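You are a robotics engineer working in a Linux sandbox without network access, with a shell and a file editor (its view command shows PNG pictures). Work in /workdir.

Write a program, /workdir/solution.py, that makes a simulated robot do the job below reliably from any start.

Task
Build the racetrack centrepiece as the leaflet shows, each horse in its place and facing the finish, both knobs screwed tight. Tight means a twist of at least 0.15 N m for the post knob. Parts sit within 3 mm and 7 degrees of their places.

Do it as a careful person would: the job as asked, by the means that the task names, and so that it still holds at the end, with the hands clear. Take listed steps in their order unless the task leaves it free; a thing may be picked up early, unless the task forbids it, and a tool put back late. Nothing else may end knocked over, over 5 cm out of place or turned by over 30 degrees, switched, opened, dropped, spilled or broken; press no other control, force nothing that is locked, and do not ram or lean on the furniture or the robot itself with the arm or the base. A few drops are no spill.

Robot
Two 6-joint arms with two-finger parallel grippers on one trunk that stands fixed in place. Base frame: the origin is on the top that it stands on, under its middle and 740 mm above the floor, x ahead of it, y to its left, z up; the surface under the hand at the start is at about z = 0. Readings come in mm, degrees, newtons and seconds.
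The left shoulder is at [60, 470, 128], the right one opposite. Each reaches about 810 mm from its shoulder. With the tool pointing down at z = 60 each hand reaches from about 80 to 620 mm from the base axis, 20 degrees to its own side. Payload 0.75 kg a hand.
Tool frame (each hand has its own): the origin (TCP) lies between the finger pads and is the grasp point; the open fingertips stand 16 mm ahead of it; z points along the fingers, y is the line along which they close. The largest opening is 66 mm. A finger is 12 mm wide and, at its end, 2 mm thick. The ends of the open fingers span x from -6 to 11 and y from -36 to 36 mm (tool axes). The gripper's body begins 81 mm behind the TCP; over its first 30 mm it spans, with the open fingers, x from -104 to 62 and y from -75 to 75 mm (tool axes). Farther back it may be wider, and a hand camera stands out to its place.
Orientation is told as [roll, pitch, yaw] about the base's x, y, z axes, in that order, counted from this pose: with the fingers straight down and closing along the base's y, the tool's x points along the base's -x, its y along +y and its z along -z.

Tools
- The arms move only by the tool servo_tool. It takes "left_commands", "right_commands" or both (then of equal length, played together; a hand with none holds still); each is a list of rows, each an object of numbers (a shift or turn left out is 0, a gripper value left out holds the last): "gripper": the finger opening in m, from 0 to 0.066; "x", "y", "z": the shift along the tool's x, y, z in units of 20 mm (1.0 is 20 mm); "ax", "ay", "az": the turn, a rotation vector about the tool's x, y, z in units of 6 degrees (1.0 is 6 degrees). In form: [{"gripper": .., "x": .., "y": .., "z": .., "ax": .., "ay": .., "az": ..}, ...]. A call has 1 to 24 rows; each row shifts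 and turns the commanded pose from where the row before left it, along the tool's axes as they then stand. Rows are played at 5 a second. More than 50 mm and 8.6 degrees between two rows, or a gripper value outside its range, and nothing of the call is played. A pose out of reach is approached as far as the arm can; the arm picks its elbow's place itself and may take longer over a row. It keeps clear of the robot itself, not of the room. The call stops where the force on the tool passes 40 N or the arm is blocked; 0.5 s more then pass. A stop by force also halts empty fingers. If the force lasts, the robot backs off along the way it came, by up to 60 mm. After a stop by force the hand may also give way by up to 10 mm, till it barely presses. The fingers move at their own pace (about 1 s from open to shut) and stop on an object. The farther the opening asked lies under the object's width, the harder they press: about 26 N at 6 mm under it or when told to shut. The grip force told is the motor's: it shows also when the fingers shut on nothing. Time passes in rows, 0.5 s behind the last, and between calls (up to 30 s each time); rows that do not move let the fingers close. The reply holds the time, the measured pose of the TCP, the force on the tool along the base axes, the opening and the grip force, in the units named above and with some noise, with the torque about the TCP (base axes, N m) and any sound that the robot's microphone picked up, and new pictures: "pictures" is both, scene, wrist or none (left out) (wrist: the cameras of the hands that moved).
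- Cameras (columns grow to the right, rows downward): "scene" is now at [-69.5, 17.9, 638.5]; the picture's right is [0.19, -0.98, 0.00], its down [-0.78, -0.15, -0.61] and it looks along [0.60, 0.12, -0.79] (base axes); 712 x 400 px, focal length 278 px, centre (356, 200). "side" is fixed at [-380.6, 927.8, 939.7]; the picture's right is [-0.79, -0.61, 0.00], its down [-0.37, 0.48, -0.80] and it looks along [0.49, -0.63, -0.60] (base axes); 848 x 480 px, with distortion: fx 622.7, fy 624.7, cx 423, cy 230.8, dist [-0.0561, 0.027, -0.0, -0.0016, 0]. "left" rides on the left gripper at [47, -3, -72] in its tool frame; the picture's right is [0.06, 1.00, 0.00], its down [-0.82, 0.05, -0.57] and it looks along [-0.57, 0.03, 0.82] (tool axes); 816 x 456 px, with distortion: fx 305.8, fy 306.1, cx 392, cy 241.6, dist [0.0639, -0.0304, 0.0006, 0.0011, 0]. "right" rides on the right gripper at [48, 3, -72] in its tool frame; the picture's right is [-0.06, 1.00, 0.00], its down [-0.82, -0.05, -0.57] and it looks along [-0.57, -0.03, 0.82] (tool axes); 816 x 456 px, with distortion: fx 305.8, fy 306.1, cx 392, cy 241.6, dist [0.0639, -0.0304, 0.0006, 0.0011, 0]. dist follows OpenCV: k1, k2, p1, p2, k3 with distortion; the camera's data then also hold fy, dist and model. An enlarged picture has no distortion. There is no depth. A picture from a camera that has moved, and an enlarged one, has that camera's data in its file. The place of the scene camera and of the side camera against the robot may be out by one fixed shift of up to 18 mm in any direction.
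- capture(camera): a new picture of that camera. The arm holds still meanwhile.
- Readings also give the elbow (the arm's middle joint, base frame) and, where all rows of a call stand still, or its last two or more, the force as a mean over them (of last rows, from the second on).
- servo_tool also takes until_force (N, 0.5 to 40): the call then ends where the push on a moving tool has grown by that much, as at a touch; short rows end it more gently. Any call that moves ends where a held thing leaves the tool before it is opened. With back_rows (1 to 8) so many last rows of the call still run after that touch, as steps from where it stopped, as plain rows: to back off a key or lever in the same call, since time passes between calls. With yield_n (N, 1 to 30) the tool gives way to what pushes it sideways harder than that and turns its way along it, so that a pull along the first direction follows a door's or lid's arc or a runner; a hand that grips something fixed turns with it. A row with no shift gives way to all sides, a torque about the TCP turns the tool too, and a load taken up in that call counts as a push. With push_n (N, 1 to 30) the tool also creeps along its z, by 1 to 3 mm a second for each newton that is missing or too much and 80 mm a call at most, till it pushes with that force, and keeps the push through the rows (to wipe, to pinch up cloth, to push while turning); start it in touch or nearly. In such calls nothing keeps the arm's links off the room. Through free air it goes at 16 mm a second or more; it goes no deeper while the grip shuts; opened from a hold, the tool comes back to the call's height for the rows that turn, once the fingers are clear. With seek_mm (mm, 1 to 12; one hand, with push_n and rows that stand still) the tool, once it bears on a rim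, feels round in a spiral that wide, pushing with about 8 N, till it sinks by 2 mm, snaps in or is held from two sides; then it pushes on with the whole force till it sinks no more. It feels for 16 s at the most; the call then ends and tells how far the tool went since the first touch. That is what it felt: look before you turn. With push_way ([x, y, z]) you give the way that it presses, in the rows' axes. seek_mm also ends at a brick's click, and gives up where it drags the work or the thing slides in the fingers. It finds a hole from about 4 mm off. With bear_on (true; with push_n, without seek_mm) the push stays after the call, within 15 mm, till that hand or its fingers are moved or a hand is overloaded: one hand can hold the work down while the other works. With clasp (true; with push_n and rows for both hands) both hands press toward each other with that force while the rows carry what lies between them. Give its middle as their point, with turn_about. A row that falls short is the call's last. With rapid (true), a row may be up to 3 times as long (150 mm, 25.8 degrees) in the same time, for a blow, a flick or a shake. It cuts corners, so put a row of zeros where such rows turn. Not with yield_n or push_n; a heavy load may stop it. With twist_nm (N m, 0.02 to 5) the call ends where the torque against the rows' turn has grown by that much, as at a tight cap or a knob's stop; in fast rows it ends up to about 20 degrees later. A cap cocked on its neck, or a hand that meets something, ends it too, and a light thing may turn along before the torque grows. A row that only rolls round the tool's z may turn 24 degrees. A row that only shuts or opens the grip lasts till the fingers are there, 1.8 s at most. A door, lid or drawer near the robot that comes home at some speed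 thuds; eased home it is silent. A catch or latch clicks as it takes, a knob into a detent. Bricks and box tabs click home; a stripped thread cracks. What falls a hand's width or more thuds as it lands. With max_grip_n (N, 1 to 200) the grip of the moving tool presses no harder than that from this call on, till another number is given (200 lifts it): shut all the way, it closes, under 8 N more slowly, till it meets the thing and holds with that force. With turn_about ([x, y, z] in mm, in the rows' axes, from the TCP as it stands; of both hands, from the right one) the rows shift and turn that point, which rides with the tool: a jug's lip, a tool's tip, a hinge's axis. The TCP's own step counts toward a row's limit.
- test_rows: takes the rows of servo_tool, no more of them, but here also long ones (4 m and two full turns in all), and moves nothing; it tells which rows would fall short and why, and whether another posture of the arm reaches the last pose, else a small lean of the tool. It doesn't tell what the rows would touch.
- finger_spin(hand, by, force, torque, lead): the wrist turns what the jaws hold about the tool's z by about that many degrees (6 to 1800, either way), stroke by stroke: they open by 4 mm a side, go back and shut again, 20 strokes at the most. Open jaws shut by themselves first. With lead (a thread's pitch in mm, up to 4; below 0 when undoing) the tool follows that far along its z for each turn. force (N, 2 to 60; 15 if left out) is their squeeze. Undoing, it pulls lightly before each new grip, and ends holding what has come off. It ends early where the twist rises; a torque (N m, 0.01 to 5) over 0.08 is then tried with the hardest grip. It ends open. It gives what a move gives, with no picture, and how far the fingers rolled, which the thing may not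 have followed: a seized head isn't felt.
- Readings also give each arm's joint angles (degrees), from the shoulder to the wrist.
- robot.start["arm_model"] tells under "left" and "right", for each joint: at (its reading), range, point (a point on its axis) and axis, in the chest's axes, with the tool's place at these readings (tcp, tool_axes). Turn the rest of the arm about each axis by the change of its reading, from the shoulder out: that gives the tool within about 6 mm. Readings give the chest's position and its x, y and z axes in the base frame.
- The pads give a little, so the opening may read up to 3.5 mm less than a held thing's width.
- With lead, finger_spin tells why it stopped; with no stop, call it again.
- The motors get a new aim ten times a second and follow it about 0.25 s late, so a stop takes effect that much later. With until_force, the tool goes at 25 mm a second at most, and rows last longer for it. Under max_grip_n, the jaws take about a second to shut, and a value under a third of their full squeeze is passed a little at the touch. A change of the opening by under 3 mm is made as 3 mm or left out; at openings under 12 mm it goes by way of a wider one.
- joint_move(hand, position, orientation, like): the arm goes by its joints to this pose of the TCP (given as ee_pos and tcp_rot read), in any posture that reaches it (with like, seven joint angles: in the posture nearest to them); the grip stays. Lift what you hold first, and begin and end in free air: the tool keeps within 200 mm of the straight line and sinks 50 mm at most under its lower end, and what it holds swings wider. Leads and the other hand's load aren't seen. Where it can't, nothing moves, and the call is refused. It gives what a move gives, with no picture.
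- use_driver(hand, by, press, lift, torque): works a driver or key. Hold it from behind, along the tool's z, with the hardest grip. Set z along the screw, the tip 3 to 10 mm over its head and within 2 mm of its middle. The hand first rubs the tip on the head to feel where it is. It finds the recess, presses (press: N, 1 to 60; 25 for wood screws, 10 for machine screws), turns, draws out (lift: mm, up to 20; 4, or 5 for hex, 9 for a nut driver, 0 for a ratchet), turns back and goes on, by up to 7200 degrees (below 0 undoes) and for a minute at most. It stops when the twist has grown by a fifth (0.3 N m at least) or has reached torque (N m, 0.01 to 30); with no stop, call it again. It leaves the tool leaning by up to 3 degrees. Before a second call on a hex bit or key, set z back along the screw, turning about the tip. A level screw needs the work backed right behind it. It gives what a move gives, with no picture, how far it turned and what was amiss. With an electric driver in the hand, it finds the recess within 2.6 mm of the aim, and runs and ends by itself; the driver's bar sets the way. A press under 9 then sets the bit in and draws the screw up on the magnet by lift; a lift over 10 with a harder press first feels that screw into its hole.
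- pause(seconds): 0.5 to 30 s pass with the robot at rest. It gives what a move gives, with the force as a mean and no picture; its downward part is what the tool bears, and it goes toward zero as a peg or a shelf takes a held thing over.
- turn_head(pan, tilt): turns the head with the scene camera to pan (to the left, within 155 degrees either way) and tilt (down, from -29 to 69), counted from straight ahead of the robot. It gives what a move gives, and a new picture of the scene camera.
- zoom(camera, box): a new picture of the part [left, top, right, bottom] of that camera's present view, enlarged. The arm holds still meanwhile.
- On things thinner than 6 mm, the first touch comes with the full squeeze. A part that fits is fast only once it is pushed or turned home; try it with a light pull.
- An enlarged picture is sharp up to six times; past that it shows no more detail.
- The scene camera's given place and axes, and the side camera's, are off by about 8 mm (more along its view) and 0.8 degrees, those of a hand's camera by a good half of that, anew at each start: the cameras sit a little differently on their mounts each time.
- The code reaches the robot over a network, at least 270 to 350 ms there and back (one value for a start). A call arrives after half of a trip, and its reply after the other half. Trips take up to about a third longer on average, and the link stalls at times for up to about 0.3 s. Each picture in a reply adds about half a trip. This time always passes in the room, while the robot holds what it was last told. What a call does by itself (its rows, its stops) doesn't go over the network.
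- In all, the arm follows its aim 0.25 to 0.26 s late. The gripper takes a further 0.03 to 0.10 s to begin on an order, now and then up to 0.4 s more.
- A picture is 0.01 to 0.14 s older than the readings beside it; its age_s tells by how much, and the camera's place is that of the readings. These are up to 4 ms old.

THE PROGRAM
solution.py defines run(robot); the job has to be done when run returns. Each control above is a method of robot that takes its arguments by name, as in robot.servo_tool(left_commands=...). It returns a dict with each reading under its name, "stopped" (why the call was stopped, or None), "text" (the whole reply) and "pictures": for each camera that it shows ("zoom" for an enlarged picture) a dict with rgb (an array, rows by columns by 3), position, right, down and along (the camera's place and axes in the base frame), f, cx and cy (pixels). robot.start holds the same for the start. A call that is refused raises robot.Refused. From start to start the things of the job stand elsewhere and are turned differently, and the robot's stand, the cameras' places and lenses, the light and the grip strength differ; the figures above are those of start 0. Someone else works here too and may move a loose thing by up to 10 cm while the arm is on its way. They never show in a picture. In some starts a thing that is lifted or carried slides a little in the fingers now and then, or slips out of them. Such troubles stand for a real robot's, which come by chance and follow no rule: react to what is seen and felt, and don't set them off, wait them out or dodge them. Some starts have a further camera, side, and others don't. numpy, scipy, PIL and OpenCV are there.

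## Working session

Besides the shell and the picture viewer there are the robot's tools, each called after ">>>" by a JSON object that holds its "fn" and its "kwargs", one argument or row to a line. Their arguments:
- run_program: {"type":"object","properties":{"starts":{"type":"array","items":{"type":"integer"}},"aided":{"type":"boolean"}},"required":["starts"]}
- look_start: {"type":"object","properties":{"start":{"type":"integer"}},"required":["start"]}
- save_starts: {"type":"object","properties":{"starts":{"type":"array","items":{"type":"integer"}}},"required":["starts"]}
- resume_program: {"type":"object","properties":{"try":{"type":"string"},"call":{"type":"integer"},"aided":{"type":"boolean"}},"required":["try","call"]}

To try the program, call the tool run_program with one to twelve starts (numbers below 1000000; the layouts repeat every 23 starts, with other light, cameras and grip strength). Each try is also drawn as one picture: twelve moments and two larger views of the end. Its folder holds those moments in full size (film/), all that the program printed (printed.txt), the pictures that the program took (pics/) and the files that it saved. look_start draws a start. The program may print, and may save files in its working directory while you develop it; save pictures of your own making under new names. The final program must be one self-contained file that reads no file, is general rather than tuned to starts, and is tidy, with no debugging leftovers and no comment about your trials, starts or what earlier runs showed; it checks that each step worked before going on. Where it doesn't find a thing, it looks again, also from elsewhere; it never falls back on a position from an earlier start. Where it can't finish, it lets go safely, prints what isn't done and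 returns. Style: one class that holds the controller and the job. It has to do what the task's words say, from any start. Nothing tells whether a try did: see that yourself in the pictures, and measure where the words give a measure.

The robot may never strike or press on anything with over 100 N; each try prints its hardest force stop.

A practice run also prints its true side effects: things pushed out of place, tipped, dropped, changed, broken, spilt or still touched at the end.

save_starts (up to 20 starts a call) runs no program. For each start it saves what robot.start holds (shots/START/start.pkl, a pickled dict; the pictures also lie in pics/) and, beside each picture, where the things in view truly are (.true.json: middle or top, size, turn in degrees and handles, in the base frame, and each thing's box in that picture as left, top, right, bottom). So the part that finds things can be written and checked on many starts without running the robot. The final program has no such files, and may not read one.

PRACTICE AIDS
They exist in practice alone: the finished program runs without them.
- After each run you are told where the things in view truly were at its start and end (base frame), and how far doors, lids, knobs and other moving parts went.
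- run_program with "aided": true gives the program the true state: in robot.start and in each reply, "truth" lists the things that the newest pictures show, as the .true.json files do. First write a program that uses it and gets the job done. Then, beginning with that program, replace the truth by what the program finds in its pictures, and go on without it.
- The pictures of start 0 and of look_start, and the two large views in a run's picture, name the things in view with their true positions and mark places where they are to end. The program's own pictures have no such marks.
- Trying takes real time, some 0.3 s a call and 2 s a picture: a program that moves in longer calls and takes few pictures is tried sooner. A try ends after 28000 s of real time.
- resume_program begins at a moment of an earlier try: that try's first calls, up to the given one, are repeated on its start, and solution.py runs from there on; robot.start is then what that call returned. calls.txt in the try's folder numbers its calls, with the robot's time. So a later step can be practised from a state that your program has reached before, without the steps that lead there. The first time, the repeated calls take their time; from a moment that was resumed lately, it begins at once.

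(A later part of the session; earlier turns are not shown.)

```bash
cd /workdir && cat src/60_move.py
```

```text
    # ------------------------------------------------------------ taking a part

    def opening_for(self, hand, part, tool, width):
        """As wide an opening round a part as the things next to it allow."""
        world = self.world(hand, [part], other_parked=True)
        joints = self.inverse(hand, np.array([tool, tool @ shift(z=-15)]))
        rooms = [self.clearances(hand, world, joints, width + extra)[:, 1].min() for extra in (24, 20, 16, 12)]
        return min(width + 24 - 4 * int(np.argmax(np.minimum(rooms, 5) - 0.1 * np.arange(4))), WIDEST)

    def look_at(self, part, view):
        """Brings a resting part's pose up to date from a fresh view; tells whether it is still there."""
        fit = self.fit_resting(part.kind, part.pose, [(view, self.screens(view, [part]))], 3.5, passes=4)
        print(f"  look {part.name} {fit.score:.2f} {fit.share:.2f}", amount(inv(part.pose) @ fit.pose))  #D
        if fit.score < 0.6 or part.kind.round or part.pose[2, 2] < 0.99:
            centre = carry(part.pose, part.kind.core.mean(0))
            fit = self.search(part.kind, view, centre, without=[part], guesses=[fit.pose])[0]
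            rivals = [rival for name in {other.name for other in self.lookalikes(part)}
                      for rival in self.search(KINDS[name], view, fit.centre, 15, [part])]
            print("  search %.2f" % fit.score, amount(inv(part.pose) @ fit.pose).round(), [round(rival.score, 2) for rival in rivals])  #D
            if fit.score < (0.58 if part.kind.paint == "gold" else 0.45) or any(rival.score > fit.score for rival in rivals):
                return False
        part.pose = fit.pose
        return True

    def settle_on(self, hand, tool, spots, tolerance, tries):
        """Nudges the hand until spots in its frame stand, seen from above, where a tool frame has them."""
        for attempt in range(tries + 1):
            gap = carry(self.tool(hand), spots) - carry(tool, spots)
            miss, height = norm(gap[:, :2], axis=1).max(), gap[:, 2].mean()
            print("  settle", gap.mean(0), "%.2f" % miss)  #D
            if attempt == tries or (miss < tolerance and abs(height) < 2.5):
                return
            self.nudge(hand, tool)

    def close_on(self, hand, part, tool, width):
        """Runs the open fingers in to a tool frame on a part and shuts them."""
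        opening = self.opening(hand)
        above = tool @ shift(z=-0.55 * APPROACH)
        path = np.r_[self.line(hand, self.tool(hand), above), self.line(hand, above, tool)]
        self.swing(hand, *path, speed=14, spin=4, rest=1)
        if (inv(tool) @ self.tool(hand))[2, 3] < -5:
            self.back_off(hand)
            raise Trouble(f"the fingers landed on the {part.name}", lost=part)
        self.settle_on(hand, tool, [(0, 0, 12)], 1.6, 2)
        slack = amount(inv(self.tool(hand)) @ tool) * (1, 0, 1, 0, 1, 0)
        self.grip(hand, 0)
        print("  grip %.1f of %.0f" % (self.opening(hand), width))  #D
        if not width - 6.5 < self.opening(hand) < width + 3:
            self.grip(hand, opening)
            self.back_off(hand)
            raise Trouble(f"the {part.name} was missed", lost=part)
        self.arm[hand].held = Record(part=part, in_hand=motion(slack) @ inv(tool) @ part.pose, width=width, stood=False)
        self.forget(part)

    def pick(self, plan):
        """Takes a part as planned, unless a look at it shows that the plan no longer fits."""
        hand, part = plan.hand, plan.part
        grasp = inv(part.pose) @ plan.tool
        opening = self.opening_for(hand, part, plan.tool, plan.width)
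        self.travel(hand, self.inverse(hand, plan.tool @ shift(z=-APPROACH)), opening)
        if not self.look_at(part, self.wrist_view(hand)):
            raise Trouble(f"the {part.name} is not where it was", lost=part)
        variants = part.pose @ part.kind.symmetry @ grasp
        changes = norm(amount(inv(plan.tool) @ variants), axis=1)
        tool = variants[changes.argmin()]
        cost = self.hold_costs(hand, self.world(hand, [part]), tool[None], np.array([plan.width]), plan.lift, 1.0)
        if changes.min() < 18 and np.isfinite(cost[0]):
            self.close_on(hand, part, tool, plan.width)
            held = self.arm[hand].held
            held.in_hand, held.stood = plan.skew @ held.in_hand, part.last[2, 2] > 0.99
            self.glide(hand, shift(z=plan.lift + HOVER) @ tool)
            self.fit_held(hand, [self.wrist_view(hand)])

    def hand_over(self, hand, move):
        """Passes the held part to the other hand."""
        held, other = self.arm[hand].held, OTHER[hand]
        part = held.part
        self.travel(hand, move.posture)
        self.fit_held(hand, [self.wrist_view(hand)])
        part.pose = self.tool(hand) @ held.in_hand
        try:
            self.travel(other, self.inverse(other, part.pose @ move.taker @ shift(z=-APPROACH)), move.width + HANDOVER_SLACK)
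            view = self.wrist_view(other)
            self.check_hold(hand)
            looks = [(view, self.screens(view, [part]))]
            fit = max((fit_shape(part.kind.shape, part.pose @ shift(*aside), looks, (3, 3, 3, 1.5, 1.5, 1.5), passes=4)
                       for aside in np.r_[np.zeros((1, 3)), 6 * np.eye(3), -6 * np.eye(3)]), key=lambda fit: fit.score)
            print("  taker %.2f" % fit.score, fit.scores, amount(inv(part.pose @ move.taker) @ fit.pose @ move.taker), fit.spread)  #D
            part.pose = fit.pose
            self.close_on(other, part, part.pose @ move.taker, move.width)
        finally:
            part.pose = None
        self.release(hand, held.width + HANDOVER_SLACK)
        self.check_hold(other)
        self.park(hand)
        self.fit_held(other, [self.wrist_view(other)])

    def back_off(self, hand, distance=APPROACH, **options):
        return self.glide(hand, self.tool(hand) @ shift(z=-distance), speed=18, **options)

    # ------------------------------------------------------------ setting a part down

    def follow_board(self):
        """Keeps up with the board, should it have been moved."""
        def fit_board(view, pose):
            fit = fit_together([(GRASS, pose), (MOUTHS, pose)], [(view, self.screens(view))], (4, 4, 0, 0, 0, 1),
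                               shift(*carry(pose, BOARD.middle)), 4, 500)
            return fit.score, fit.move @ pose

        score, board = fit_board(self.zoom("scene", carry(self.board, BOARD.corners)), self.board)
        print("  board %.2f" % score, amount(inv(self.board) @ board))  #D
        if score < 0.45:
            guess = self.rough_board(self.scene_view(self.call("capture", camera="scene"), "scene"))
            if guess is not None:
                guess[2, 3] = self.board[2, 3]
                score, board = fit_board(self.zoom("scene", carry(guess, BOARD.corners)), guess)
        if score > 0.45:
            for part in self.parts:
                if part.plugged:
                    part.pose = board @ inv(self.board) @ part.pose
            self.board = board

    def view_error(self, view, place, far):
        """The motion that takes a place to where a view finds it, by the things round it; None if it does not."""
        near = self.pose_of(place)[:3, 3]
        built = [part for part in self.parts if part.plugged and norm((part.pose[:3, 3] - near)[:2]) < 110]
        if place.screwed:
            marks, sway = [(part.kind.shape, part.pose) for part in built if part.name == "banner"], (2.5, 2.5, 1, 0.7, 0.7, 0.8)
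        else:
            marks, sway = [(GRASS, self.board), (MOUTHS, self.board)], (1.5, 1.5, 1, 0.2, 0.2, 0.3)
            marks += [(part.kind.shape, part.pose) for part in built if part.name != "banner"]
        pivot = frame(view.pose[:3, :3] if far else np.eye(3), near)
        looks = [(view, self.screens(view))]
        fit = max((fit_together(marks, looks, np.r_[(slack, slack, 1), sway[3:]] if far else sway, pivot, 4, 500)
                   for slack in ((1.5, 4) if far else (0,))), key=lambda fit: fit.score)
        print("  error %.2f" % fit.score, fit.scores, amount(inv(pivot) @ fit.move @ pivot), fit.spread[:3])  #D
        return fit.move if fit.score > 0.3 else None

    def views_round(self, hand, points, place):
        """Views of some points from this hand, the head and the other hand, all tied to where this hand finds a place."""
        views, error = [self.wrist_view(hand)], np.eye(4)
        if place.plugged:
            far = [self.zoom(camera, points) for camera in ("scene", OTHER[hand])]
            found = self.view_error(views[0], place, False)
            seen = found is not None
            error = found if seen else error
            for view in far:
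                found = self.view_error(view, place, True)
                if found is not None:
                    view.pose = error @ inv(found) @ view.pose
                    views.append(view)
            if len(views) == 1 and not seen:
                raise Trouble("the board is not where it was")
        return views, error

    def fit_held(self, hand, views):
        """Measures how the part sits in the fingers, between which it may have slid or swung."""
        held, tool = self.arm[hand].held, self.tool(hand)
        looks = [(view, self.screens(view, [held.part])) for view in views]
        shape, pivot = held.part.kind.shape, tool @ shift(z=10)
        fits = [fit_shape(shape, pivot @ motion(slip) @ shift(z=-10) @ held.in_hand, looks, (3, 1, 3, 2, 4, 1), pivot, passes=4)
                for slip in SLIPS]
        fit = fits[np.argmax([fit.score for fit in fits] - np.abs(SLIPS) @ (0.0015, 0, 0.0015, 0, 0.003, 0))]
        print("  held %.2f" % fit.score, fit.scores, amount(inv(pivot) @ fit.pose @ inv(tool @ held.in_hand) @ pivot), fit.spread)  #D
        far = fit_shape(shape, fit.pose, looks[1:], (0.8, 0.8, 0.5, 0, 0, 0), passes=2)  #D
        print("    far", far.scores, (far.pose - fit.pose)[:3, 3], far.spread[:3])  #D
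        held.in_hand = inv(tool) @ fit.pose

    def sight(self, hand, place, twist):
        """Measures the held part afresh; gives the pose that it has to reach, as this hand finds it."""
        held = self.arm[hand].held
        part = held.part
        part.pose = self.tool(hand) @ held.in_hand
        points = np.concatenate([carry(pose, part.kind.shape.corners) for pose in (part.pose, self.pose_of(place))])
        views, error = self.views_round(hand, points, place)
        part.pose = None
        self.check_hold(hand)
        self.fit_held(hand, views)
        seat = error @ self.pose_of(place)
        if place.screwed:
            screen = [(part.kind.shape, self.tool(hand) @ held.in_hand, 1.0)]
            looks = [(view, self.screens(view, self.parts) + screen) for view in views]
            stud = fit_shape(STUD, seat, looks, (0.7, 0.7, 0, 0, 0, 0), count=60)
            print("  stud %.2f" % stud.score, stud.scores, (stud.pose - seat)[:3, 3], stud.spread[:2])  #D
            seat = stud.pose
        return seat @ twist

    def feet_off(self, hand, target):
        """How far the held part's feet are from a pose: the worst miss sideways, the least and the greatest height."""
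        held = self.arm[hand].held
        gap = carry(self.tool(hand) @ held.in_hand, held.part.kind.feet) - carry(target, held.part.kind.feet)
        return norm(gap[:, :2], axis=1).max(), gap[:, 2].min(), gap[:, 2].max()

    def dip(self, hand, place, target, attempt):
        """Lines the held part up just over its seat and lowers it a little way in; later attempts aim round about."""
        held = self.arm[hand].held
        lowest = self.feet_off(hand, target)[1]
        if lowest < place.lift + 2:
            self.glide(hand, shift(z=place.lift + 4 - lowest) @ self.tool(hand), speed=6)
        aside = turn(2, 137.5 * attempt) @ (0.3 * np.sqrt(max(attempt - 1, 0)), 0, 0)
        above = shift(*aside[:2], place.lift + 2.5) @ target @ inv(held.in_hand)
        if norm(amount(inv(self.tool(hand)) @ above)) > 16:
            self.glide(hand, shift(z=5) @ above, speed=8)
        self.nudge(hand, above)
        self.settle_on(hand, above, carry(held.in_hand, held.part.kind.feet), 0.5 if held.part.name in ("post", "knob") else 0.9, 3)
        self.glide(hand, shift(z=-7) @ above, speed=3.5, rest=1)
        print("  dip", (self.tool(hand) @ held.in_hand - target)[:3, 3], self.reading[hand + "_force"])  #D

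    def press(self, hand, force):
        """Presses the held part straight down, a round one with a turn to and fro, and eases off again."""
        held, tool = self.arm[hand].held, self.tool(hand)
        axis = shift(*(tool @ held.in_hand)[:3, 3])
        angles = 20 * np.r_[0, 0, 0, np.sin(np.linspace(0, 2 * np.pi, 17))] if held.part.kind.round else np.zeros(5)
        angles = angles[(np.abs(angles) < 1) | self.free_angles(hand, held.part, axis, inv(axis) @ tool, angles, held.width)]
        path = self.inverse(hand, shift(z=-1) @ axis @ frame(turn(2, -angles)) @ inv(axis) @ tool)
        levers = np.degrees(self.forward(hand, path[:, None] + np.eye(6)) - self.forward(hand, path)[:, None])[..., 2, 3] / 1000
        self.follow(hand, path - force * np.minimum(np.arange(1, len(path) + 1) / 3, 1)[:, None] * levers / STIFFNESS)
        print("  press", force, np.ptp(angles).round(), (self.tool(hand) - tool)[:3, 3], self.reading[hand + "_force"])  #D
        self.nudge(hand, self.tool(hand))

    def insert(self, hand, place, twist):
        """Brings the held part home into its seat, looking after each move at how it stands."""
        held = self.arm[hand].held
        home = 1.2 + THREAD * place.screwed
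        snug = held.part.kind.round and held.part.kind.foot > 0
        dips = pushes = 0
        while dips < 10:
            target = self.sight(hand, place, twist)
            miss, _, height = self.feet_off(hand, target)
            print("  [%d] OFF miss %.2f height %.2f" % (self.ncall, miss, height), amount(inv(target) @ self.tool(hand) @ held.in_hand))  #D
            entry = 0.4 if snug and miss < 1.2 and not pushes else 2
            if height > max(place.lift - entry, home) or miss > (6 if height < home else 3):
                self.dip(hand, place, target, dips)
                dips, pushes = dips + 1, 0
            elif height < home or pushes == 4:
                return
            elif pushes or snug:
                pushes += 1
                self.press(hand, 4 * pushes + 7 * snug)
            else:
                pushes += 1
                self.glide(hand, shift(z=-2.5) @ target @ inv(held.in_hand), speed=5, rest=1)
                print("  push", (self.tool(hand) @ held.in_hand - target)[:3, 3], self.reading[hand + "_force"])  #D
        raise Trouble(f"the {held.part.name} does not go in")

    def release(self, hand, opening, distance=APPROACH):
        self.arm[hand].held = None
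        self.grip(hand, opening)
        self.back_off(hand, distance, rest=1)

    def check_seat(self, hand, part, place, pose, tolerance):
        """Looks whether a part that a hand has just left stands in a pose."""
        part.pose = pose
        views, error = self.views_round(hand, carry(pose, part.kind.shape.corners), place)
        looks = [(view, self.screens(view, [part])) for view in views]
        fit = fit_shape(part.kind.shape, error @ pose, looks, (1.5, 1.5, 2, 2, 2, 1.5), passes=4)
        off = amount(inv(error @ pose) @ fit.pose)
        print("  put %.2f" % fit.score, fit.scores, off)  #D
        if fit.score < 0.4 or (place.plugged and (norm(off[:2]) > 4 or off[2] > tolerance or norm(off[3:5]) > 6)):
            raise Trouble(f"the {part.name} does not sit", lost=part)
        part.plugged = place.plugged
        if part.name == "banner" and place.plugged:
            part.pose = inv(error) @ fit.pose

    def put(self, hand, place, twist):
        """Sets the held part at a place and checks that it sits there."""
        held = self.arm[hand].held
        part = held.part
        self.follow_board()
        above = self.inverse(hand, shift(z=place.lift + HOVER) @ self.pose_of(place) @ twist @ inv(held.in_hand))
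        self.travel(hand, above)
        if place.plugged:
            try:
                self.insert(hand, place, twist)
            except Trouble:
                self.glide(hand, shift(z=self.forward(hand, above)[2, 3] - self.tool(hand)[2, 3]) @ self.tool(hand))
                raise
        else:
            self.glide(hand, shift(z=-2) @ self.sight(hand, place, twist) @ inv(held.in_hand), speed=5, rest=1)
        if place.screwed:
            self.catch_thread(hand)
        opening = self.opening_for(hand, part, self.tool(hand), held.width) - 4
        self.release(hand, opening, 28 if place.screwed else APPROACH)
        self.check_seat(hand, part, place, shift(z=(THREAD - 0.5) * place.screwed) @ self.pose_of(place) @ twist, 2.2 + place.screwed)

    def lay_down(self, hand):
        """Lays the held part on a free spot of the table, as nearly as can be in a way in which it rests."""
        held = self.arm[hand].held
        part, kind = held.part, held.part.kind
        tilts = np.arange(-40, 41, 5)
        attitudes = turn(1, tilts) @ TOOL_DOWN @ held.in_hand[:3, :3]
        ups = (np.array(kind.rests)[:, None] @ kind.symmetry[:, :3, :3])[:, :, 2].reshape(-1, 3)
        attitude = attitudes[np.argmin(angle_between(attitudes[:, None, 2], ups).min(1) + np.abs(tilts) / 2)]
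        tools = np.array([place.pose for place in self.table_spots(part, attitude, range(0, 360, 30))]) @ inv(held.in_hand)
        tools = shift(z=max(3 - carry(tools[0], fingers(held.width + 12).corners)[:, 2].min(), 0)) @ tools
        costs = self.hold_costs(hand, self.world(hand), tools, np.full(len(tools), held.width), 0, 0.7)
        if np.isinf(costs.min()):
            raise Trouble(f"there is no room to lay the {part.name} down")
        tool = tools[costs.argmin()]
        print(f"[{self.ncall}] LAY DOWN", hand, amount(tool))  #D
        self.travel(hand, self.inverse(hand, shift(z=HOVER) @ tool))
        self.glide(hand, tool, speed=5, rest=1)
        part.last = tool @ held.in_hand
        self.release(hand, held.width + 20)
```

```bash
cd /workdir && cat src/65_screw.py src/70_job.py src/99_run.py dev.py exp/e9.py exp/e14.py mk.sh mkx.sh
```

```text
    # ------------------------------------------------------------ screwing a knob down

    def free_angles(self, hand, part, axis, grasp, angles, opening=KNOB_OPENING):
        """At which angles, counted clockwise round a part's axis, a hand can stand in a grasp."""
        joints = self.inverse(hand, axis @ frame(turn(2, -angles)) @ grasp)
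        free = np.isfinite(self.strain(hand, joints))
        if free.any():
            world = self.world(hand, [part], other_parked=True)
            free[free] = np.all(self.clearances(hand, world, joints[free], opening) > LEAST_ROOM, 1)
        return free

    def plan_stroke(self, part, knob):
        """The hand, grasp and angles that give a knob a long turn with little lean, or None."""
        angles, strokes = np.arange(0, 720, 6.0), []
        for hand, lean in product(HANDS, (0, 5, -5, 10, -10, 16, -16, 23, -23)):
            grasp = frame(turn(1, lean) @ TOOL_DOWN, (0, 0, 16)) @ shift(z=4 - FINGERTIPS)
            free = np.all([self.free_angles(hand, part, shift(z=rise) @ knob, grasp @ shift(z=-back), angles)
                           for rise, back in ((-THREAD, 0), (2, 0), (0, 28))], 0)
            for first, after in np.flatnonzero(np.diff(np.r_[False, free, False])).reshape(-1, 2):
                start, end = angles[first], angles[after - 1]
                strokes.append(Record(hand=hand, grasp=grasp, start=start, end=end, worth=end - start - 4 * abs(lean)))
        return max((stroke for stroke in strokes if stroke.end > stroke.start + 20), key=lambda s: s.worth, default=None)

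    def orbit(self, hand, knob, grasp, start, end):
        """Carries the tool round a knob's axis from one angle to another."""
        if not grasp[:2, 2:].any():
            return self.roll(hand, end - start)
        angles = np.linspace(start, end, int(abs(end - start) / 8) + 2)[1:]
        return self.follow(hand, self.inverse(hand, knob @ frame(turn(2, -angles)) @ grasp), rest=1)

    def catch_thread(self, hand):
        """Gives a knob that has been set on its stud a first turn under a light push."""
        held = self.arm[hand].held
        knob = shift(*(self.tool(hand) @ held.in_hand)[:3, 3])
        grasp, angles = inv(knob) @ self.tool(hand), np.arange(6, 250, 6.0)
        free = np.minimum.accumulate(self.free_angles(hand, held.part, knob, grasp @ shift(z=-28), angles))
        if free.any():
            self.orbit(hand, shift(z=-1.2) @ knob, grasp, 0, angles[free][-1])
        print("  catch", 6 * free.sum(), (inv(knob) @ self.tool(hand) @ held.in_hand)[:3, 3], self.reading[hand + "_force"])  #D

    def wind(self, stroke, knob, twists):
        """Turns a gripped knob until it is tight or the stroke ends, and notes the twists felt; gives the last angle."""
        hand, angle = stroke.hand, stroke.start
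        while angle < stroke.end and not self.is_tight(twists):
            step = min(20 if twists[-1] < SEATING else 3, stroke.end - angle)
            self.orbit(hand, knob, stroke.grasp, angle, angle + step)
            twists.append(-self.tool(hand)[:3, 2] @ self.reading[hand + "_torque"])
            angle += step
        print("  wind %.0f" % (angle - stroke.start), np.array(twists[-8:]), (inv(knob) @ self.tool(hand))[:3, 3], self.opening(hand))  #D
        return angle

    @staticmethod
    def is_tight(twists):
        return min(twists[-2:]) > WELL_TIGHT or min(twists[-5:]) > TIGHT

    def tighten(self, part, place):
        """Screws a knob down its stud, stroke by stroke, until the wrist feels it tight."""
        seat = self.pose_of(place)[2, 3]
        stroke = self.plan_stroke(part, shift(*part.pose[:3, 3]))
        if stroke is None:
            raise Trouble("no hand can turn the knob")
        hand, grasp = stroke.hand, frame(turn(2, -stroke.start)) @ stroke.grasp
        print(f"[{self.ncall}] TIGHTEN", hand, angle_between(grasp[:3, 2], (0, 0, -1)).round(), stroke.start, stroke.end, "t", self.reading["t"])  #D
        self.park(OTHER[hand])
        self.travel(hand, self.inverse(hand, shift(*part.pose[:3, 3]) @ grasp @ shift(z=-28)), KNOB_OPENING)
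        twists, seen, turned = [0.0], [], 0
        while turned < 1.5 * 360 * THREAD / PITCH and not part.tight:
            view = self.wrist_view(hand)
            fit = fit_shape(part.kind.shape, part.pose, [(view, self.screens(view, [part]))], (2.5, 2.5, 0.4, 0, 0, 0), passes=4)
            print("  knob %.2f" % fit.score, (fit.pose - part.pose)[:3, 3])  #D
            if fit.score < 0.4:
                self.back_off(hand, 28)
                raise Trouble("the knob is not on its stud", lost=part)
            seen.append(fit.pose[:2, 3])
            knob = shift(*(seen[0] + seen[-1]) / 2, part.pose[2, 3])
            if not turned:
                self.glide(hand, knob @ grasp, speed=8)
            self.nudge(hand, knob @ grasp)
            self.settle_on(hand, knob @ grasp, [(0, 0, 12)], 0.9, 2)
            self.grip(hand, 0)
            angle = self.wind(stroke, knob, twists)
            self.grip(hand, KNOB_OPENING)
            turned += angle - stroke.start
            part.pose[2, 3] = max(part.pose[2, 3] - (angle - stroke.start) / 360 * PITCH, seat)
            part.tight = self.is_tight(twists)
            if not part.tight:
                self.orbit(hand, knob, stroke.grasp, angle, stroke.start)
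        print("  turned", turned, part.tight)  #D
        self.back_off(hand, 28, rest=1)
        self.check_seat(hand, part, place, self.pose_of(place), 2.5)

    # ------------------------------------------------------------ the job

    def holder(self):
        return next((hand for hand in HANDS if self.arm[hand].held), None)

    def part_at(self, step):
        return next((part for part in self.parts if part.step == step), None)

    def unfinished(self):
        return [step for step in STEPS if not self.part_at(step) or step[0] == "knob" and not self.part_at(step).tight]

    @staticmethod
    def forget(part):
        vars(part).update(last=part.last if part.pose is None else part.pose, pose=None, plugged=False, step=None, tight=False)

    def sits(self, part, step, slack=2.0):
        """Whether a part's known pose is a step's place."""
        place = self.place_of(step)
        off = min(amount(inv(self.pose_of(place) @ part.kind.symmetry) @ part.pose), key=norm)
        return (part.name == step[0] and norm(off[:2]) < 2 + slack and -5 < off[2] < slack + THREAD * place.screwed
                and norm(off[3:5]) < 4 + slack and abs(off[5]) < 6 + slack)

    def fetch(self, step):
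        """Takes up the handiest loose part for a step; one that was lost is looked for first."""
        loose = [part for part in self.parts if part.name == step[0] and part.step is None]
        lost = [part for part in loose if part.pose is None]
        if len(lost) == len(loose) or any(part.last is not None for part in lost):
            part = max(lost, key=lambda part: part.last is not None)
            try:
                self.locate(part)
            finally:
                part.last = None
            return
        loose = [part for part in loose if part.pose is not None]
        for part in loose:
            if self.sits(part, step):
                print("  SITS already")  #D
                part.step, part.plugged = step, True
                return
        plans = [self.plan_pick(part, self.place_of(step)) for part in loose]
        if not any(plans):
            raise Trouble(f"no {step[0]} can be taken", lost=loose[0])
        plan = min(filter(None, plans), key=lambda plan: plan.cost - 100 * self.on_board(plan.part))
        print(f"[{self.ncall}] PICK {step[0]} {plan.hand} slant {angle_between(plan.tool[:3, 2], (0, 0, -1)):.0f} width {plan.width} skew {amount(plan.skew)[3]:.0f} cost {plan.cost:.1f} at", plan.part.pose[:3, 3], "t", self.reading["t"])  #D
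        self.park(OTHER[plan.hand])
        self.pick(plan)

    def on_board(self, part):
        return depth_in(BOARD, carry(inv(self.board) @ part.pose, part.kind.shape.corners)).min() < 10

    def advance(self, step):
        """Makes the next move towards a step."""
        goal, hand = self.place_of(step), self.holder()
        if hand is None:
            if self.part_at(step):
                self.tighten(self.part_at(step), goal)
            else:
                self.fetch(step)
            return
        part = self.arm[hand].held.part
        self.park(OTHER[hand])
        move = self.plan_carry(hand, goal) if part.name == step[0] and not self.part_at(step) else None
        if move is None:
            self.lay_down(hand)
            return
        print(f"[{self.ncall}] MOVE {hand} cost {move.cost:.1f}", "handover" if move.place is None else "goal" if move.place is goal else move.place.pose[:3, 3], "t", self.reading["t"])  #D
        if move.place is None:
            self.hand_over(hand, move)
        else:
            self.put(hand, move.place, move.twist)
            part.step = step if move.place is goal else None

    def inspect(self):
        """Looks from three sides whether all that was built still stands; what does not is forgotten."""
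        for hand in HANDS:
            self.park(hand)
        self.follow_board()
        built = [part for part in self.parts if part.step]
        if built:
            corners = np.concatenate([carry(part.pose, part.kind.shape.corners) for part in built])
            views = [self.zoom(camera, corners) for camera in ("scene", *HANDS)]
            for part in built:
                fits = [fit_shape(part.kind.shape, part.pose, [(view, self.screens(view, [part]))], (2, 2, 2, 0, 0, 0))
                        for view in views]
                print("  stands", part.name, *["%.2f/%.2f" % (fit.score, fit.share) for fit in fits])  #D
                if sum(fit.score * fit.share for fit in fits) <= 0.45 * sum(fit.share for fit in fits):
                    self.forget(part)

    def build(self):
        """Works through the leaflet's steps, always on the first that is not done, and looks the work over after any mishap."""
        doubtful, mishaps = False, 0
        for _ in range(MOST_MOVES):
            try:
                if doubtful or not self.unfinished():
                    doubtful = False
                    self.inspect()
                if not self.unfinished() or mishaps > MOST_MISHAPS:
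                    return
                self.advance(self.unfinished()[0])
                self.progress()  #D
            except Trouble as trouble:
                print(f"[{self.ncall}] TROUBLE", trouble)  #D
                doubtful, mishaps = True, mishaps + 1
                if trouble.lost:
                    self.forget(trouble.lost)

    def prepare(self):
        for hand in HANDS:
            self.wake(hand)
        self.find_board()
        for hand in HANDS:
            self.calibrate(hand)
        self.survey()

    def withdraw(self):
        """Leaves both hands empty and clear of the work."""
        for hand in sorted(HANDS, key=lambda hand: self.arm[hand].held is None):
            if self.arm[hand].held:
                self.lay_down(hand)
            self.park(hand)

    def work(self):
        try:
            self.prepare()
            self.build()
            self.withdraw()
        except Trouble as trouble:
            print("Stopped:", trouble)
        for name, place, _ in self.unfinished():
            print(f"Not done: the {name} at {place[:2]} on the board")


def run(robot):
    Builder(robot).work()

import pickle, time, os, sys, traceback
np.set_printoptions(precision=2, suppress=True, linewidth=200)
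class Dev(Builder):
    def __init__(self, robot):
        self.log = []; self.t0 = time.time(); self.ncall = 0
        super().__init__(robot)
    def call(self, control, **kw):
        t = time.time()
        self.ncall += 1
        r = super().call(control, **kw)
        d = {k: v for k, v in r.items() if k != 'pictures'}
        d['pictures'] = {k: {a: b for a, b in v.items() if a != 'rgb'} for k, v in r.get('pictures', {}).items()}
        d['real'] = time.time() - t
        self.log.append((control, kw, d))
        for l in r['text'].split('\n'):
            if 'out of reach' in l or 'leant' in l or 'sound' in l.lower(): print('NOTE', self.ncall, l[:200])
        if r.get('stopped'): print('STOP', self.ncall, control, r['stopped'])
        return r
    def wrist_view(self, hand, reply=None):
        v = super().wrist_view(hand, reply); self.keep(hand, v); return v
    def zoom(self, cam, *a, **k):
        v = super().zoom(cam, *a, **k); self.keep('z' + cam, v); return v
    def keep(self, name, v):
        if self.bench is None: return
        os.makedirs('v', exist_ok=True)
        st = {k: x for k, x in self.state().items() if k not in ('overview', 'sightings')}
        st['reading'] = {k: x for k, x in self.reading.items() if k != 'pictures'}
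        st['parts'] = [Record(**{**vars(p), 'kind': None}) for p in self.parts]
        st['arm'] = {h: Record(**{**vars(a), 'picture': None, 'held': a.held and Record(**{**vars(a.held), 'part': [p is a.held.part for p in self.parts].index(True)})}) for h, a in self.arm.items()}
        pickle.dump((Record(**{**vars(v), 'rgb': cv2.imencode('.jpg', v.rgb[:, :, ::-1], [1, 97])[1]}), st), open(f'v/{self.ncall:04d}_{name}.pkl', 'wb'))
    def put(self, hand, place, twist):
        part = self.arm[hand].held.part
        try: return super().put(hand, place, twist)
        finally:
            T = [t for t in self.reading.get('truth') or [] if kname(t) == part.name]
            if T:
                t = min(T, key=lambda t: norm(np.array(t['centre']) - self.pose_of(place)[:3, 3]))
                print('  truth', t['centre'], t['yaw'], t['tilt'], 'want', carry(self.pose_of(place), part.kind.shape.middle).round(1))
    def panorama(self):
        v = super().panorama(); self.keep('pano', v); return v
    def progress(self):
        n = len(STEPS) - len(self.unfinished())
        if n > getattr(self, 'done', 0) and not self.holder(): self.done = n; self.checkpoint(f's{n}')
    def state(self):
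        return {k: v for k, v in self.__dict__.items() if k not in ('robot', 'log', 'reading', 't0')}
    def checkpoint(self, name):
        pickle.dump({**self.state(), 'reading': {k: x for k, x in self.reading.items() if k != 'pictures'}}, open(f'state_{name}.pkl', 'wb')); print('CHECKPOINT', name, 'call', self.ncall, 't', self.reading['t'])
    def restore(self, path):
        self.__dict__.update(pickle.load(open(path, 'rb')))
        for p in self.parts: p.kind = KINDS[p.name]
    def save(self):
        pickle.dump(self.log, open('log.pkl', 'wb')); print('real %.0f' % (time.time() - self.t0), 'cpu %.0f' % time.process_time())
def run(robot):
    global OUT
    OUT = sys.stdout; sys.stdout = open('log.txt', 'w', buffering=1)
    if 'RESUME' in globals():
        b = Dev.__new__(Dev); b.robot = robot; b.log = []; b.t0 = time.time(); b.restore(RESUME); b.reading.update(robot.start)
    else: b = Dev(robot)
    try: main(b)
    except Exception: traceback.print_exc(file=sys.stdout); print('CRASH', traceback.format_exc()[-300:], file=OUT)
    b.save(); sys.stdout = OUT
START=int(os.getcwd().split('start')[-1])
def main(b):
    if 'RESUME' not in globals():
        b.prepare()
        print('board',amount(b.board),len(b.sightings))
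        b.checkpoint('survey'); print([p.name for p in b.parts if p.pose is None])
    b.build(); b.withdraw()
    print('left',[s[0] for s in b.unfinished()],'t',b.reading['t'],file=OUT)
START=int(os.getcwd().split('start')[-1])
WRIG=[0,20,20] if START%2 else [20,20,20]
Dev.unfinished=lambda s:[x for x in Builder.unfinished(s) if x in STEPS[12:]]
MOST_MISHAPS=4
def main(b):
    b.prepare(); b.checkpoint('survey'); print([p.name for p in b.parts if p.pose is None])
    b.build(); b.withdraw()
    print('left',[s[0] for s in b.unfinished()],'t',b.reading['t'],file=OUT)
#!/bin/bash
cd /workdir
cat $(ls src/*.py | grep -v 99_) > lib.py
if [ -z "$1" ]; then cat src/*.py | grep -v '#D$' > solution.py; else cat lib.py dev.py $1 > solution.py; fi
python3 -m py_compile solution.py
#!/bin/bash
cd /workdir; cat exp/common.py exp/$1.py > tmp/e.py; ./mk.sh tmp/e.py
```

```bash
cd /workdir && cat src/40_find.py; sed -n 1,60p src/20_calib.py
```

```text
    # ------------------------------------------------------------ finding the parts

    def panorama(self):
        """The scene camera's whole view, put together from nine enlargements."""
        whole = self.scene_view(self.call("capture", camera="scene"), "scene")
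        height, width = whole.rgb.shape[:2]
        view = Record(rgb=cv2.resize(whole.rgb, None, fx=3, fy=3), pose=whole.pose, dist=whole.dist,
                      focal=whole.focal * 3, centre=whole.centre * 3 + 1)
        columns, rows = (np.round(np.linspace(0, size, 4)).astype(int).tolist() for size in (width, height))
        for top, bottom in zip(rows, rows[1:]):
            for left, right in zip(columns, columns[1:]):
                tile = self.scene_view(self.call("zoom", camera="scene", box=[left, top, right, bottom]), "zoom")
                gain = whole.rgb[top:bottom, left:right].mean((0, 1)) / tile.rgb.mean((0, 1))
                scale = view.focal / tile.focal
                cv2.warpAffine((tile.rgb * gain).clip(0, 255).astype(np.uint8),
                               np.c_[np.diag(scale), view.centre - scale * tile.centre],
                               view.rgb.shape[1::-1], view.rgb, cv2.INTER_LINEAR, cv2.BORDER_TRANSPARENT)
        return view

    def floor_at(self, points):
        """The height of the table, the board or a tray under points."""
        height = np.zeros(np.shape(points)[:-1])
        for shape, pose in self.floors()[1:]:
            local = carry(inv(pose), points)[..., :2]
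            over = np.all((local > shape.corners.min(0)[:2]) & (local < shape.corners.max(0)[:2]), -1)
            height = np.where(over, pose[2, 3], height)
        return height

    def grounds(self):
        """The corners of the evenly coloured faces that parts may lie on."""
        slabs = [carry(pose, shape.corners) for shape, pose in self.floors()[1:]]
        return slabs + [slab[1::2] for slab in slabs] + [carry(self.board, strip) for strip in GRASS.solids]

    def screens(self, view, without=()):
        """All that may hide something in a view, as (shape, pose, margin)."""
        shapes = [(shape, pose, 1.0) for shape, pose in self.lying_about(without)]
        shapes += [(*fixture, 0.0) for fixture in self.fixtures()] + [(*floor, -2.0) for floor in self.floors()[1:]]
        for hand in HANDS:
            palm, tips, *links = self.arm_shapes(hand)
            own = norm(carry(palm[1], self.arm[hand].mount[:3, 3]) - view.pose[:3, 3]) < 20
            shapes += [(*tips, 1.0)] if own else [(*tips, 2.0), (*palm, 4.0)] + [(*link, 0.0) for link in links]
        return shapes

    @staticmethod
    def fit_resting(kind, pose, looks, slack, **options):
        """Fits a part that rests on something level."""
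        yaw = 0 if kind.round and abs(pose[2, 2]) > 0.99 else np.degrees(slack / kind.shape.radius) * 1.3
        return fit_shape(kind.shape, pose, looks, (slack, slack, 1.0, 0, 0, yaw), **options)

    def seeds(self, kind, view, found, near, within):
        """Points on the bench where a paint map is densest."""
        grid = carry(self.bench, np.stack(np.meshgrid(np.arange(*WORK_X, 3.0), np.arange(*WORK_Y, 3.0), 0), -1)[:, :, 0])
        grid[..., 2] = self.floor_at(grid) + 14
        pixels = project(view, grid)
        seen = in_picture(view, pixels) & (unit(grid - view.pose[:3, 3]) @ view.pose[:3, 2] > 0.5)
        if near is not None:
            seen &= norm(grid[..., :2] - near[:2], axis=-1) < within
        density = cv2.GaussianBlur(sample(found, pixels) * seen, (0, 0), kind.shape.radius / 9)
        window = np.ones((int(kind.shape.radius / 4) * 2 + 1,) * 2, np.uint8)
        peaks = (density >= cv2.dilate(density, window)) & (density > 0.11)
        return grid[peaks][np.argsort(-density[peaks] / grid[peaks][:, 2])[:10]]

    def unexplained(self, kind, view, screens):
        """Where a view shows a kind's paint on nothing that is known."""
        known = [(shape, pose) for shape, pose, margin in screens if margin >= 0] + [(SURROUNDINGS, self.bench)]
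        if kind.paint not in ("black", "white"):
            known = [(shape, pose) for shape, pose in known if shape.coats[0] not in ("black", "table")]
        if kind is TRAY:
            return cv2.morphologyEx(paint_map(view, kind.paint, known + [(BOARD, self.board)]), cv2.MORPH_CLOSE, np.ones((25, 25)))
        return paint_map(view, kind.paint, known, self.grounds())

    def search(self, kind, view, near=None, within=50.0, without=(), guesses=()):
        """Fits of a resting part at guessed poses and on a view's unexplained patches of its paint, best first."""
        looks = [(view, self.screens(view, without))]
        found = self.unexplained(kind, *looks[0])
        groups = [[(pose, -0.1)] for pose in guesses] + [
            placings(kind, view, found, seed, float(self.floor_at(seed)))
            for seed in self.seeds(kind, view, found, near, within)]
        fits = []
        for group in filter(None, groups):
            trials = [(self.fit_resting(kind, pose, looks, 3.0, passes=2, count=110), handicap) for pose, handicap in group]
            first, handicap = max(trials, key=lambda trial: trial[0].score - trial[1])
            away = unit((first.pose[:3, 3] - view.pose[:3, 3]) * (1, 1, 0)) * min(kind.shape.radius / 8, 9)
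            best = max((self.fit_resting(kind, shift(*(away * way)) @ first.pose, looks, 2.0) for way in (0, -1, 1)),
                       key=lambda fit: fit.score)
            best.centre = carry(best.pose, kind.core.mean(0))
            best.cover = sample(found, project(view, carry(best.pose, kind.core))).mean()
            best.worth = best.score - handicap - 0.5 * max(0.8 - best.share, 0) - max(0.5 - best.cover, 0) * (handicap >= 0)
            fits.append(best)
        return sorted(fits, key=lambda fit: -fit.worth)

    def search_tumbled(self, kind, views, near, without, guesses):
        """The best fit to several views of a part that lies near a point in any attitude."""
        looks = [(view, self.screens(view, without)) for view in views]
        maps = [(view, self.unexplained(kind, view, screens)) for view, screens in looks]
        resting_fits = [fit for view in views for fit in self.search(kind, view, near, without=without)[:1]]

        def loosely(pose, slack, **options):
            doubt = np.repeat([slack, np.degrees(slack / min(kind.shape.radius, 30))], 3)
            return fit_shape(kind.shape, pose, looks, doubt, least_grain=1.0, **options)

        def judged(pose, handicap):
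            fits = [fit_shape(kind.shape, pose, [look], (1.2, 1.2, 1.2, 0, 0, 0), passes=2) for look in looks]
            corners = carry(pose, kind.shape.corners)
            cover = np.mean([sample(found, project(view, carry(pose, kind.core))) for view, found in maps])
            score = sum(fit.score * fit.share for fit in fits) / max(sum(fit.share for fit in fits), 0.8)
            worth = score - handicap - 0.5 * max(0.4 - cover, 0) + min(corners[:, 2].min() + 3, 0) / 30
            return Record(pose=pose, worth=worth, info=np.array([fit.score for fit in fits] + [cover, handicap]))  #D
            return Record(pose=pose, worth=worth)

        trials = [loosely(pose, 2.5, passes=2, count=70) for pose in tumblings(kind, maps, near)]
        steady = [self.fit_resting(kind, pose, looks, 2.5, least_grain=1.0) for pose in [fit.pose for fit in resting_fits] + guesses]
        free = [loosely(fit.pose, 2.5) for fit in steady + sorted(trials, key=lambda fit: -fit.score)[:8]]
        return max([judged(fit.pose, 0) for fit in steady] + [judged(fit.pose, 0.06) for fit in free], key=lambda fit: fit.worth)

    def slots(self, name):
        """Where parts of this kind may sit in the trays."""
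        trays = [pose for tray in self.trays for pose in tray @ TRAY.symmetry if pose[:3, 0] @ self.bench[:3, 0] > 0.5]
        return [tray @ shift(x, y) for tray in trays for x, y in SLOTS.get(name, ())]

    def note_parts(self, view):
        """Gives the parts whose places are unknown the best fits in a view, paint by paint."""
        for paint in PAINTS:
            lost = [part for part in self.parts if part.pose is None and part.kind.paint == paint]
            fits = [(fit.worth + KINDS[name].shape.radius / 400, name, fit.pose) for name in {part.name for part in lost}
                    for fit in self.search(KINDS[name], view, guesses=self.slots(name)) if fit.worth > 0.48]
            for _, name, pose in sorted(fits, key=lambda fit: -fit[0]):
                core = carry(pose, KINDS[name].core)
                part = next((part for part in lost if part.name == name and part.pose is None), None)
                if part and all(np.isfinite(enters(other.kind.shape, other.pose, view.pose[:3, 3], core, 1.5)).mean() < 0.45
                                for other in lost if other.pose is not None):
                    part.pose = pose

    def note_trays(self, view):
        """Finds the two trays; what stands in one that has been moved goes along with it."""
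        before, found = self.trays, []
        self.trays = []
        for fit in self.search(TRAY, view, without=self.parts, guesses=before):
            if fit.worth > 0.3 and len(found) < 2 and all(norm((fit.pose - tray)[:2, 3]) > 180 for tray in found):
                found.append(fit.pose)
        self.trays = found if len(found) >= len(before) else before
        for old in before:
            new = min((pose for tray in self.trays for pose in tray @ TRAY.symmetry), key=lambda pose: norm(amount(inv(old) @ pose)))
            print("  tray", amount(inv(old) @ new))  #D
            for part in self.parts:
                if part.pose is not None and np.abs((inv(old) @ part.pose)[:2, 3]).max() < 100 and 4 < norm(amount(inv(old) @ new)) < 150:
                    part.pose = new @ inv(old) @ part.pose

    def survey(self):
        """Finds the leaflet, the trays and the parts."""
        view = self.panorama()
        self.bench = self.board.copy()
        self.leaflet = self.bench @ shift(-150, 190, -BOARD_HEIGHT)
        screens = [screen for screen in self.screens(view) if screen[0] is not LEAFLET]
        starts = [self.leaflet @ motion((x, y, 0, 0, 0, yaw)) for x in (-36, -12, 12, 36) for y in (-14, 10) for yaw in (-2, 2)]
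        self.leaflet = max((fit_shape(LEAFLET, pose, [(view, screens)], (8, 8, 0, 0, 0, 2), passes=4) for pose in starts),
                           key=lambda fit: fit.score).pose
        self.note_trays(view)
        self.note_parts(view)

    def lookalikes(self, part):
        """The loose parts of other kinds that this one may be mistaken for."""
        return [other for other in self.parts if other.step is None and other.name != part.name
                and other.kind.round and other.kind.paint == part.kind.paint]

    def examine(self, part, spot):
        """Looks at a spot from up to three sides; tells whether a lost part was found there."""
        rivals, views = self.lookalikes(part), []
        guesses = [pose for pose in self.slots(part.name) + [part.last] if pose is not None
                   and norm(carry(pose, part.kind.core.mean(0)) - spot) < 40]
        while len(views) < 3 and (view := self.close_view(spot, 150 + part.kind.shape.radius, views)):
            views.append(view)
            fits = self.search(part.kind, view, spot, without=rivals, guesses=guesses)
            print(f"  [{self.ncall}] lead", spot, *["%.2f %.2f %s" % (fit.worth, fit.cover, fit.centre) for fit in fits[:1]])  #D
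            if len(views) == 1 and not any(fit.cover > 0.3 or fit.worth > 0.5 for fit in fits):
                return False
            spot = fits[0].centre if len(views) == 1 else spot
        if not views:
            return False
        fit = self.search_tumbled(part.kind, views, spot, rivals, guesses)
        print("  examined %.2f" % fit.worth, fit.info, amount(fit.pose))  #D
        if fit.worth < 0.52 or any(self.search_tumbled(KINDS[name], views, spot, rivals, []).worth > fit.worth
                                   for name in {rival.name for rival in rivals}):
            return False
        part.pose = fit.pose
        for rival in rivals:
            if rival.pose is not None and norm(carry(rival.pose, rival.kind.core.mean(0)) - spot) < 20:
                rival.pose = None
        return True

    def shown(self, view, points, farthest=np.inf):
        """Which points a view shows."""
        rays = points - view.pose[:3, 3]
        return (in_picture(view, project(view, points), 25) & (unit(rays) @ view.pose[:3, 2] > 0.6)
                & (norm(rays, axis=1) < farthest) & in_sight(view.pose[:3, 3], points, self.screens(view)))

    def locate(self, part):
        """Looks for a lost part from the head, then through a hand's camera: at likely spots first, then all over."""
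        for hand in HANDS:
            self.park(hand)
        self.follow_board()
        view = self.panorama()
        self.note_trays(view)
        print(f"[{self.ncall}] LOCATE", part.name, "t", self.reading["t"])  #D
        cells = carry(self.bench, np.stack(np.meshgrid(np.arange(*WORK_X, 50) + 25, np.arange(*WORK_Y, 50) + 25, 5), -1).reshape(-1, 3))
        cells = cells[np.all([depth_in(shape, carry(inv(pose), cells)).min(1) > 10
                              for shape, pose in self.fixtures() + [(SURROUNDINGS, self.bench)]], 0)]
        leads = [] if part.last is None else [(0.6, carry(part.last, part.kind.core.mean(0)))]
        cells = cells[np.argsort(norm(cells - leads[0][1], axis=1) if leads else self.shown(view, cells), kind="stable")]
        tried = []
        while len(cells):
            if view is not None:
                fits = self.search(part.kind, view, without=self.lookalikes(part), guesses=self.slots(part.name))
                leads += [(fit.worth, fit.centre) for fit in fits if fit.worth > 0.2 and (fit.cover > 0.4 or fit.worth > 0.5)][:3]
            for _, spot in sorted(leads, key=lambda lead: -lead[0]):
                if all(norm(spot - other) > 30 for other in tried):
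                    tried.append(spot)
                    if self.examine(part, spot):
                        return
            view = self.close_view(cells[0], 260)
            cells = cells[1:] if view is None else cells[1:][~self.shown(view, cells[1:], 420)]
        raise Trouble(f"a {part.name} was not found")
    # ------------------------------------------------------------ finding the board and calibrating on it

    def scene_view(self, reply, key):
        picture = reply["pictures"][key]
        return make_view(picture, told_pose(picture) if self.scene_pose is None else self.scene_pose)

    def hand_view(self, hand, picture):
        return make_view(picture, self.tool(hand) @ self.arm[hand].mount)

    def wrist_view(self, hand, reply=None):
        reply = reply if reply and hand in reply.get("pictures", {}) else self.call("capture", camera=hand)
        return self.hand_view(hand, reply["pictures"][hand])

    def zoom(self, camera, points, margin=1.15):
        """An enlarged picture that holds these points."""
        whole = self.overview if camera == "scene" else self.hand_view(camera, self.arm[camera].picture)
        pixels = project(whole, points)
        size = np.array(whole.rgb.shape[1::-1])
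        half = np.clip((np.ptp(pixels, axis=0) * margin / size).max(), 1 / 6, 1) * size / 2
        middle = np.clip((pixels.min(0) + pixels.max(0)) / 2, half, size - half)
        box = np.r_[np.floor(middle - half), np.ceil(middle + half)].clip(0, np.r_[size, size])
        return make_view(self.call("zoom", camera=camera, box=[int(edge) for edge in box])["pictures"]["zoom"], whole.pose)

    def rough_board(self, view):
        """Lays the two green strips of the board over a whole scene picture."""
        red, green, blue = np.moveaxis(view.rgb.astype(np.float32), -1, 0)
        grass = cv2.GaussianBlur(((green - np.maximum(red, blue)) > 0.1 * (green + 20)).astype(np.float32), (0, 0), 1.2)
        x, y = (grid.ravel() for grid in np.meshgrid(np.arange(BOARD_X[0] - 30, BOARD_X[1] + 30, 14),
                                                     np.arange(BOARD_Y[0] - 30, BOARD_Y[1] + 30, 10)))
        strips = ((x > BOARD_X[0]) & (x < BOARD_X[1]) & (y > BOARD_Y[0]) & (y < BOARD_Y[1]) & (np.abs(y) > TRACK_Y))
        spots = onto_level(view, np.argwhere(grass > 0.8)[:, ::-1], BOARD_HEIGHT) if (grass > 0.8).any() else []
        if len(spots) < 50:
            return None
        middle = (np.mean(BOARD_X), np.mean(BOARD_Y), 0)
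        best = np.r_[np.median(spots, 0)[:2], 0]
        for reach, step, swing, swing_step in ((120, 20, 180, 12), (24, 6, 12, 3), (6, 2, 3, 1)):
            shifts = np.arange(-reach, reach + 1, step)
            trials = best + np.stack(np.meshgrid(shifts, shifts, np.arange(-swing, swing + 1, swing_step)), -1).reshape(-1, 3)
            poses = frame(turn(2, trials[:, 2]), np.c_[trials[:, :2], np.full(len(trials), BOARD_HEIGHT)]) @ shift(*np.negative(middle))
            scores = np.concatenate([sample(grass, project(view, carry(part, np.c_[x, y, 0 * x]))) @ (2.0 * strips - 1)
                                     for part in np.array_split(poses, 20)])
            best = trials[scores.argmax()]
        return poses[scores.argmax()] if scores.max() > 0.4 * strips.sum() else None

    def camera_by_holes(self, view, slack, widest=31):
        """The camera's frame in the board's, from the holes in its picture; slack is the prediction's doubt in mm."""
        spots = dark_spots(view.rgb, widest)
        holes = carry(self.board, HOLES)
        if len(spots) < 6:
            return None
        seen = onto_level(view, spots, self.board[2, 3])[:, :2]
        spot, hole = np.nonzero(norm(seen[:, None] - holes[:, :2], axis=2) < slack)
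        best = (0, None)
        for angle in np.linspace(-1, 1, 5) * slack / 8:
            for scale in 1 + np.linspace(-1, 1, 5) * slack / 450:
                laid = (holes[None, :, :2] - holes[hole, None, :2]) @ turn(2, angle)[:2, :2].T * scale + seen[spot, None]
                gaps = norm(laid[:, :, None] - seen, axis=3)
                scores = np.maximum(0, 1 - gaps.min(2) / 8).sum(1)
                if len(scores) and scores.max() > best[0]:
                    best = (scores.max(), gaps[scores.argmax()])
```

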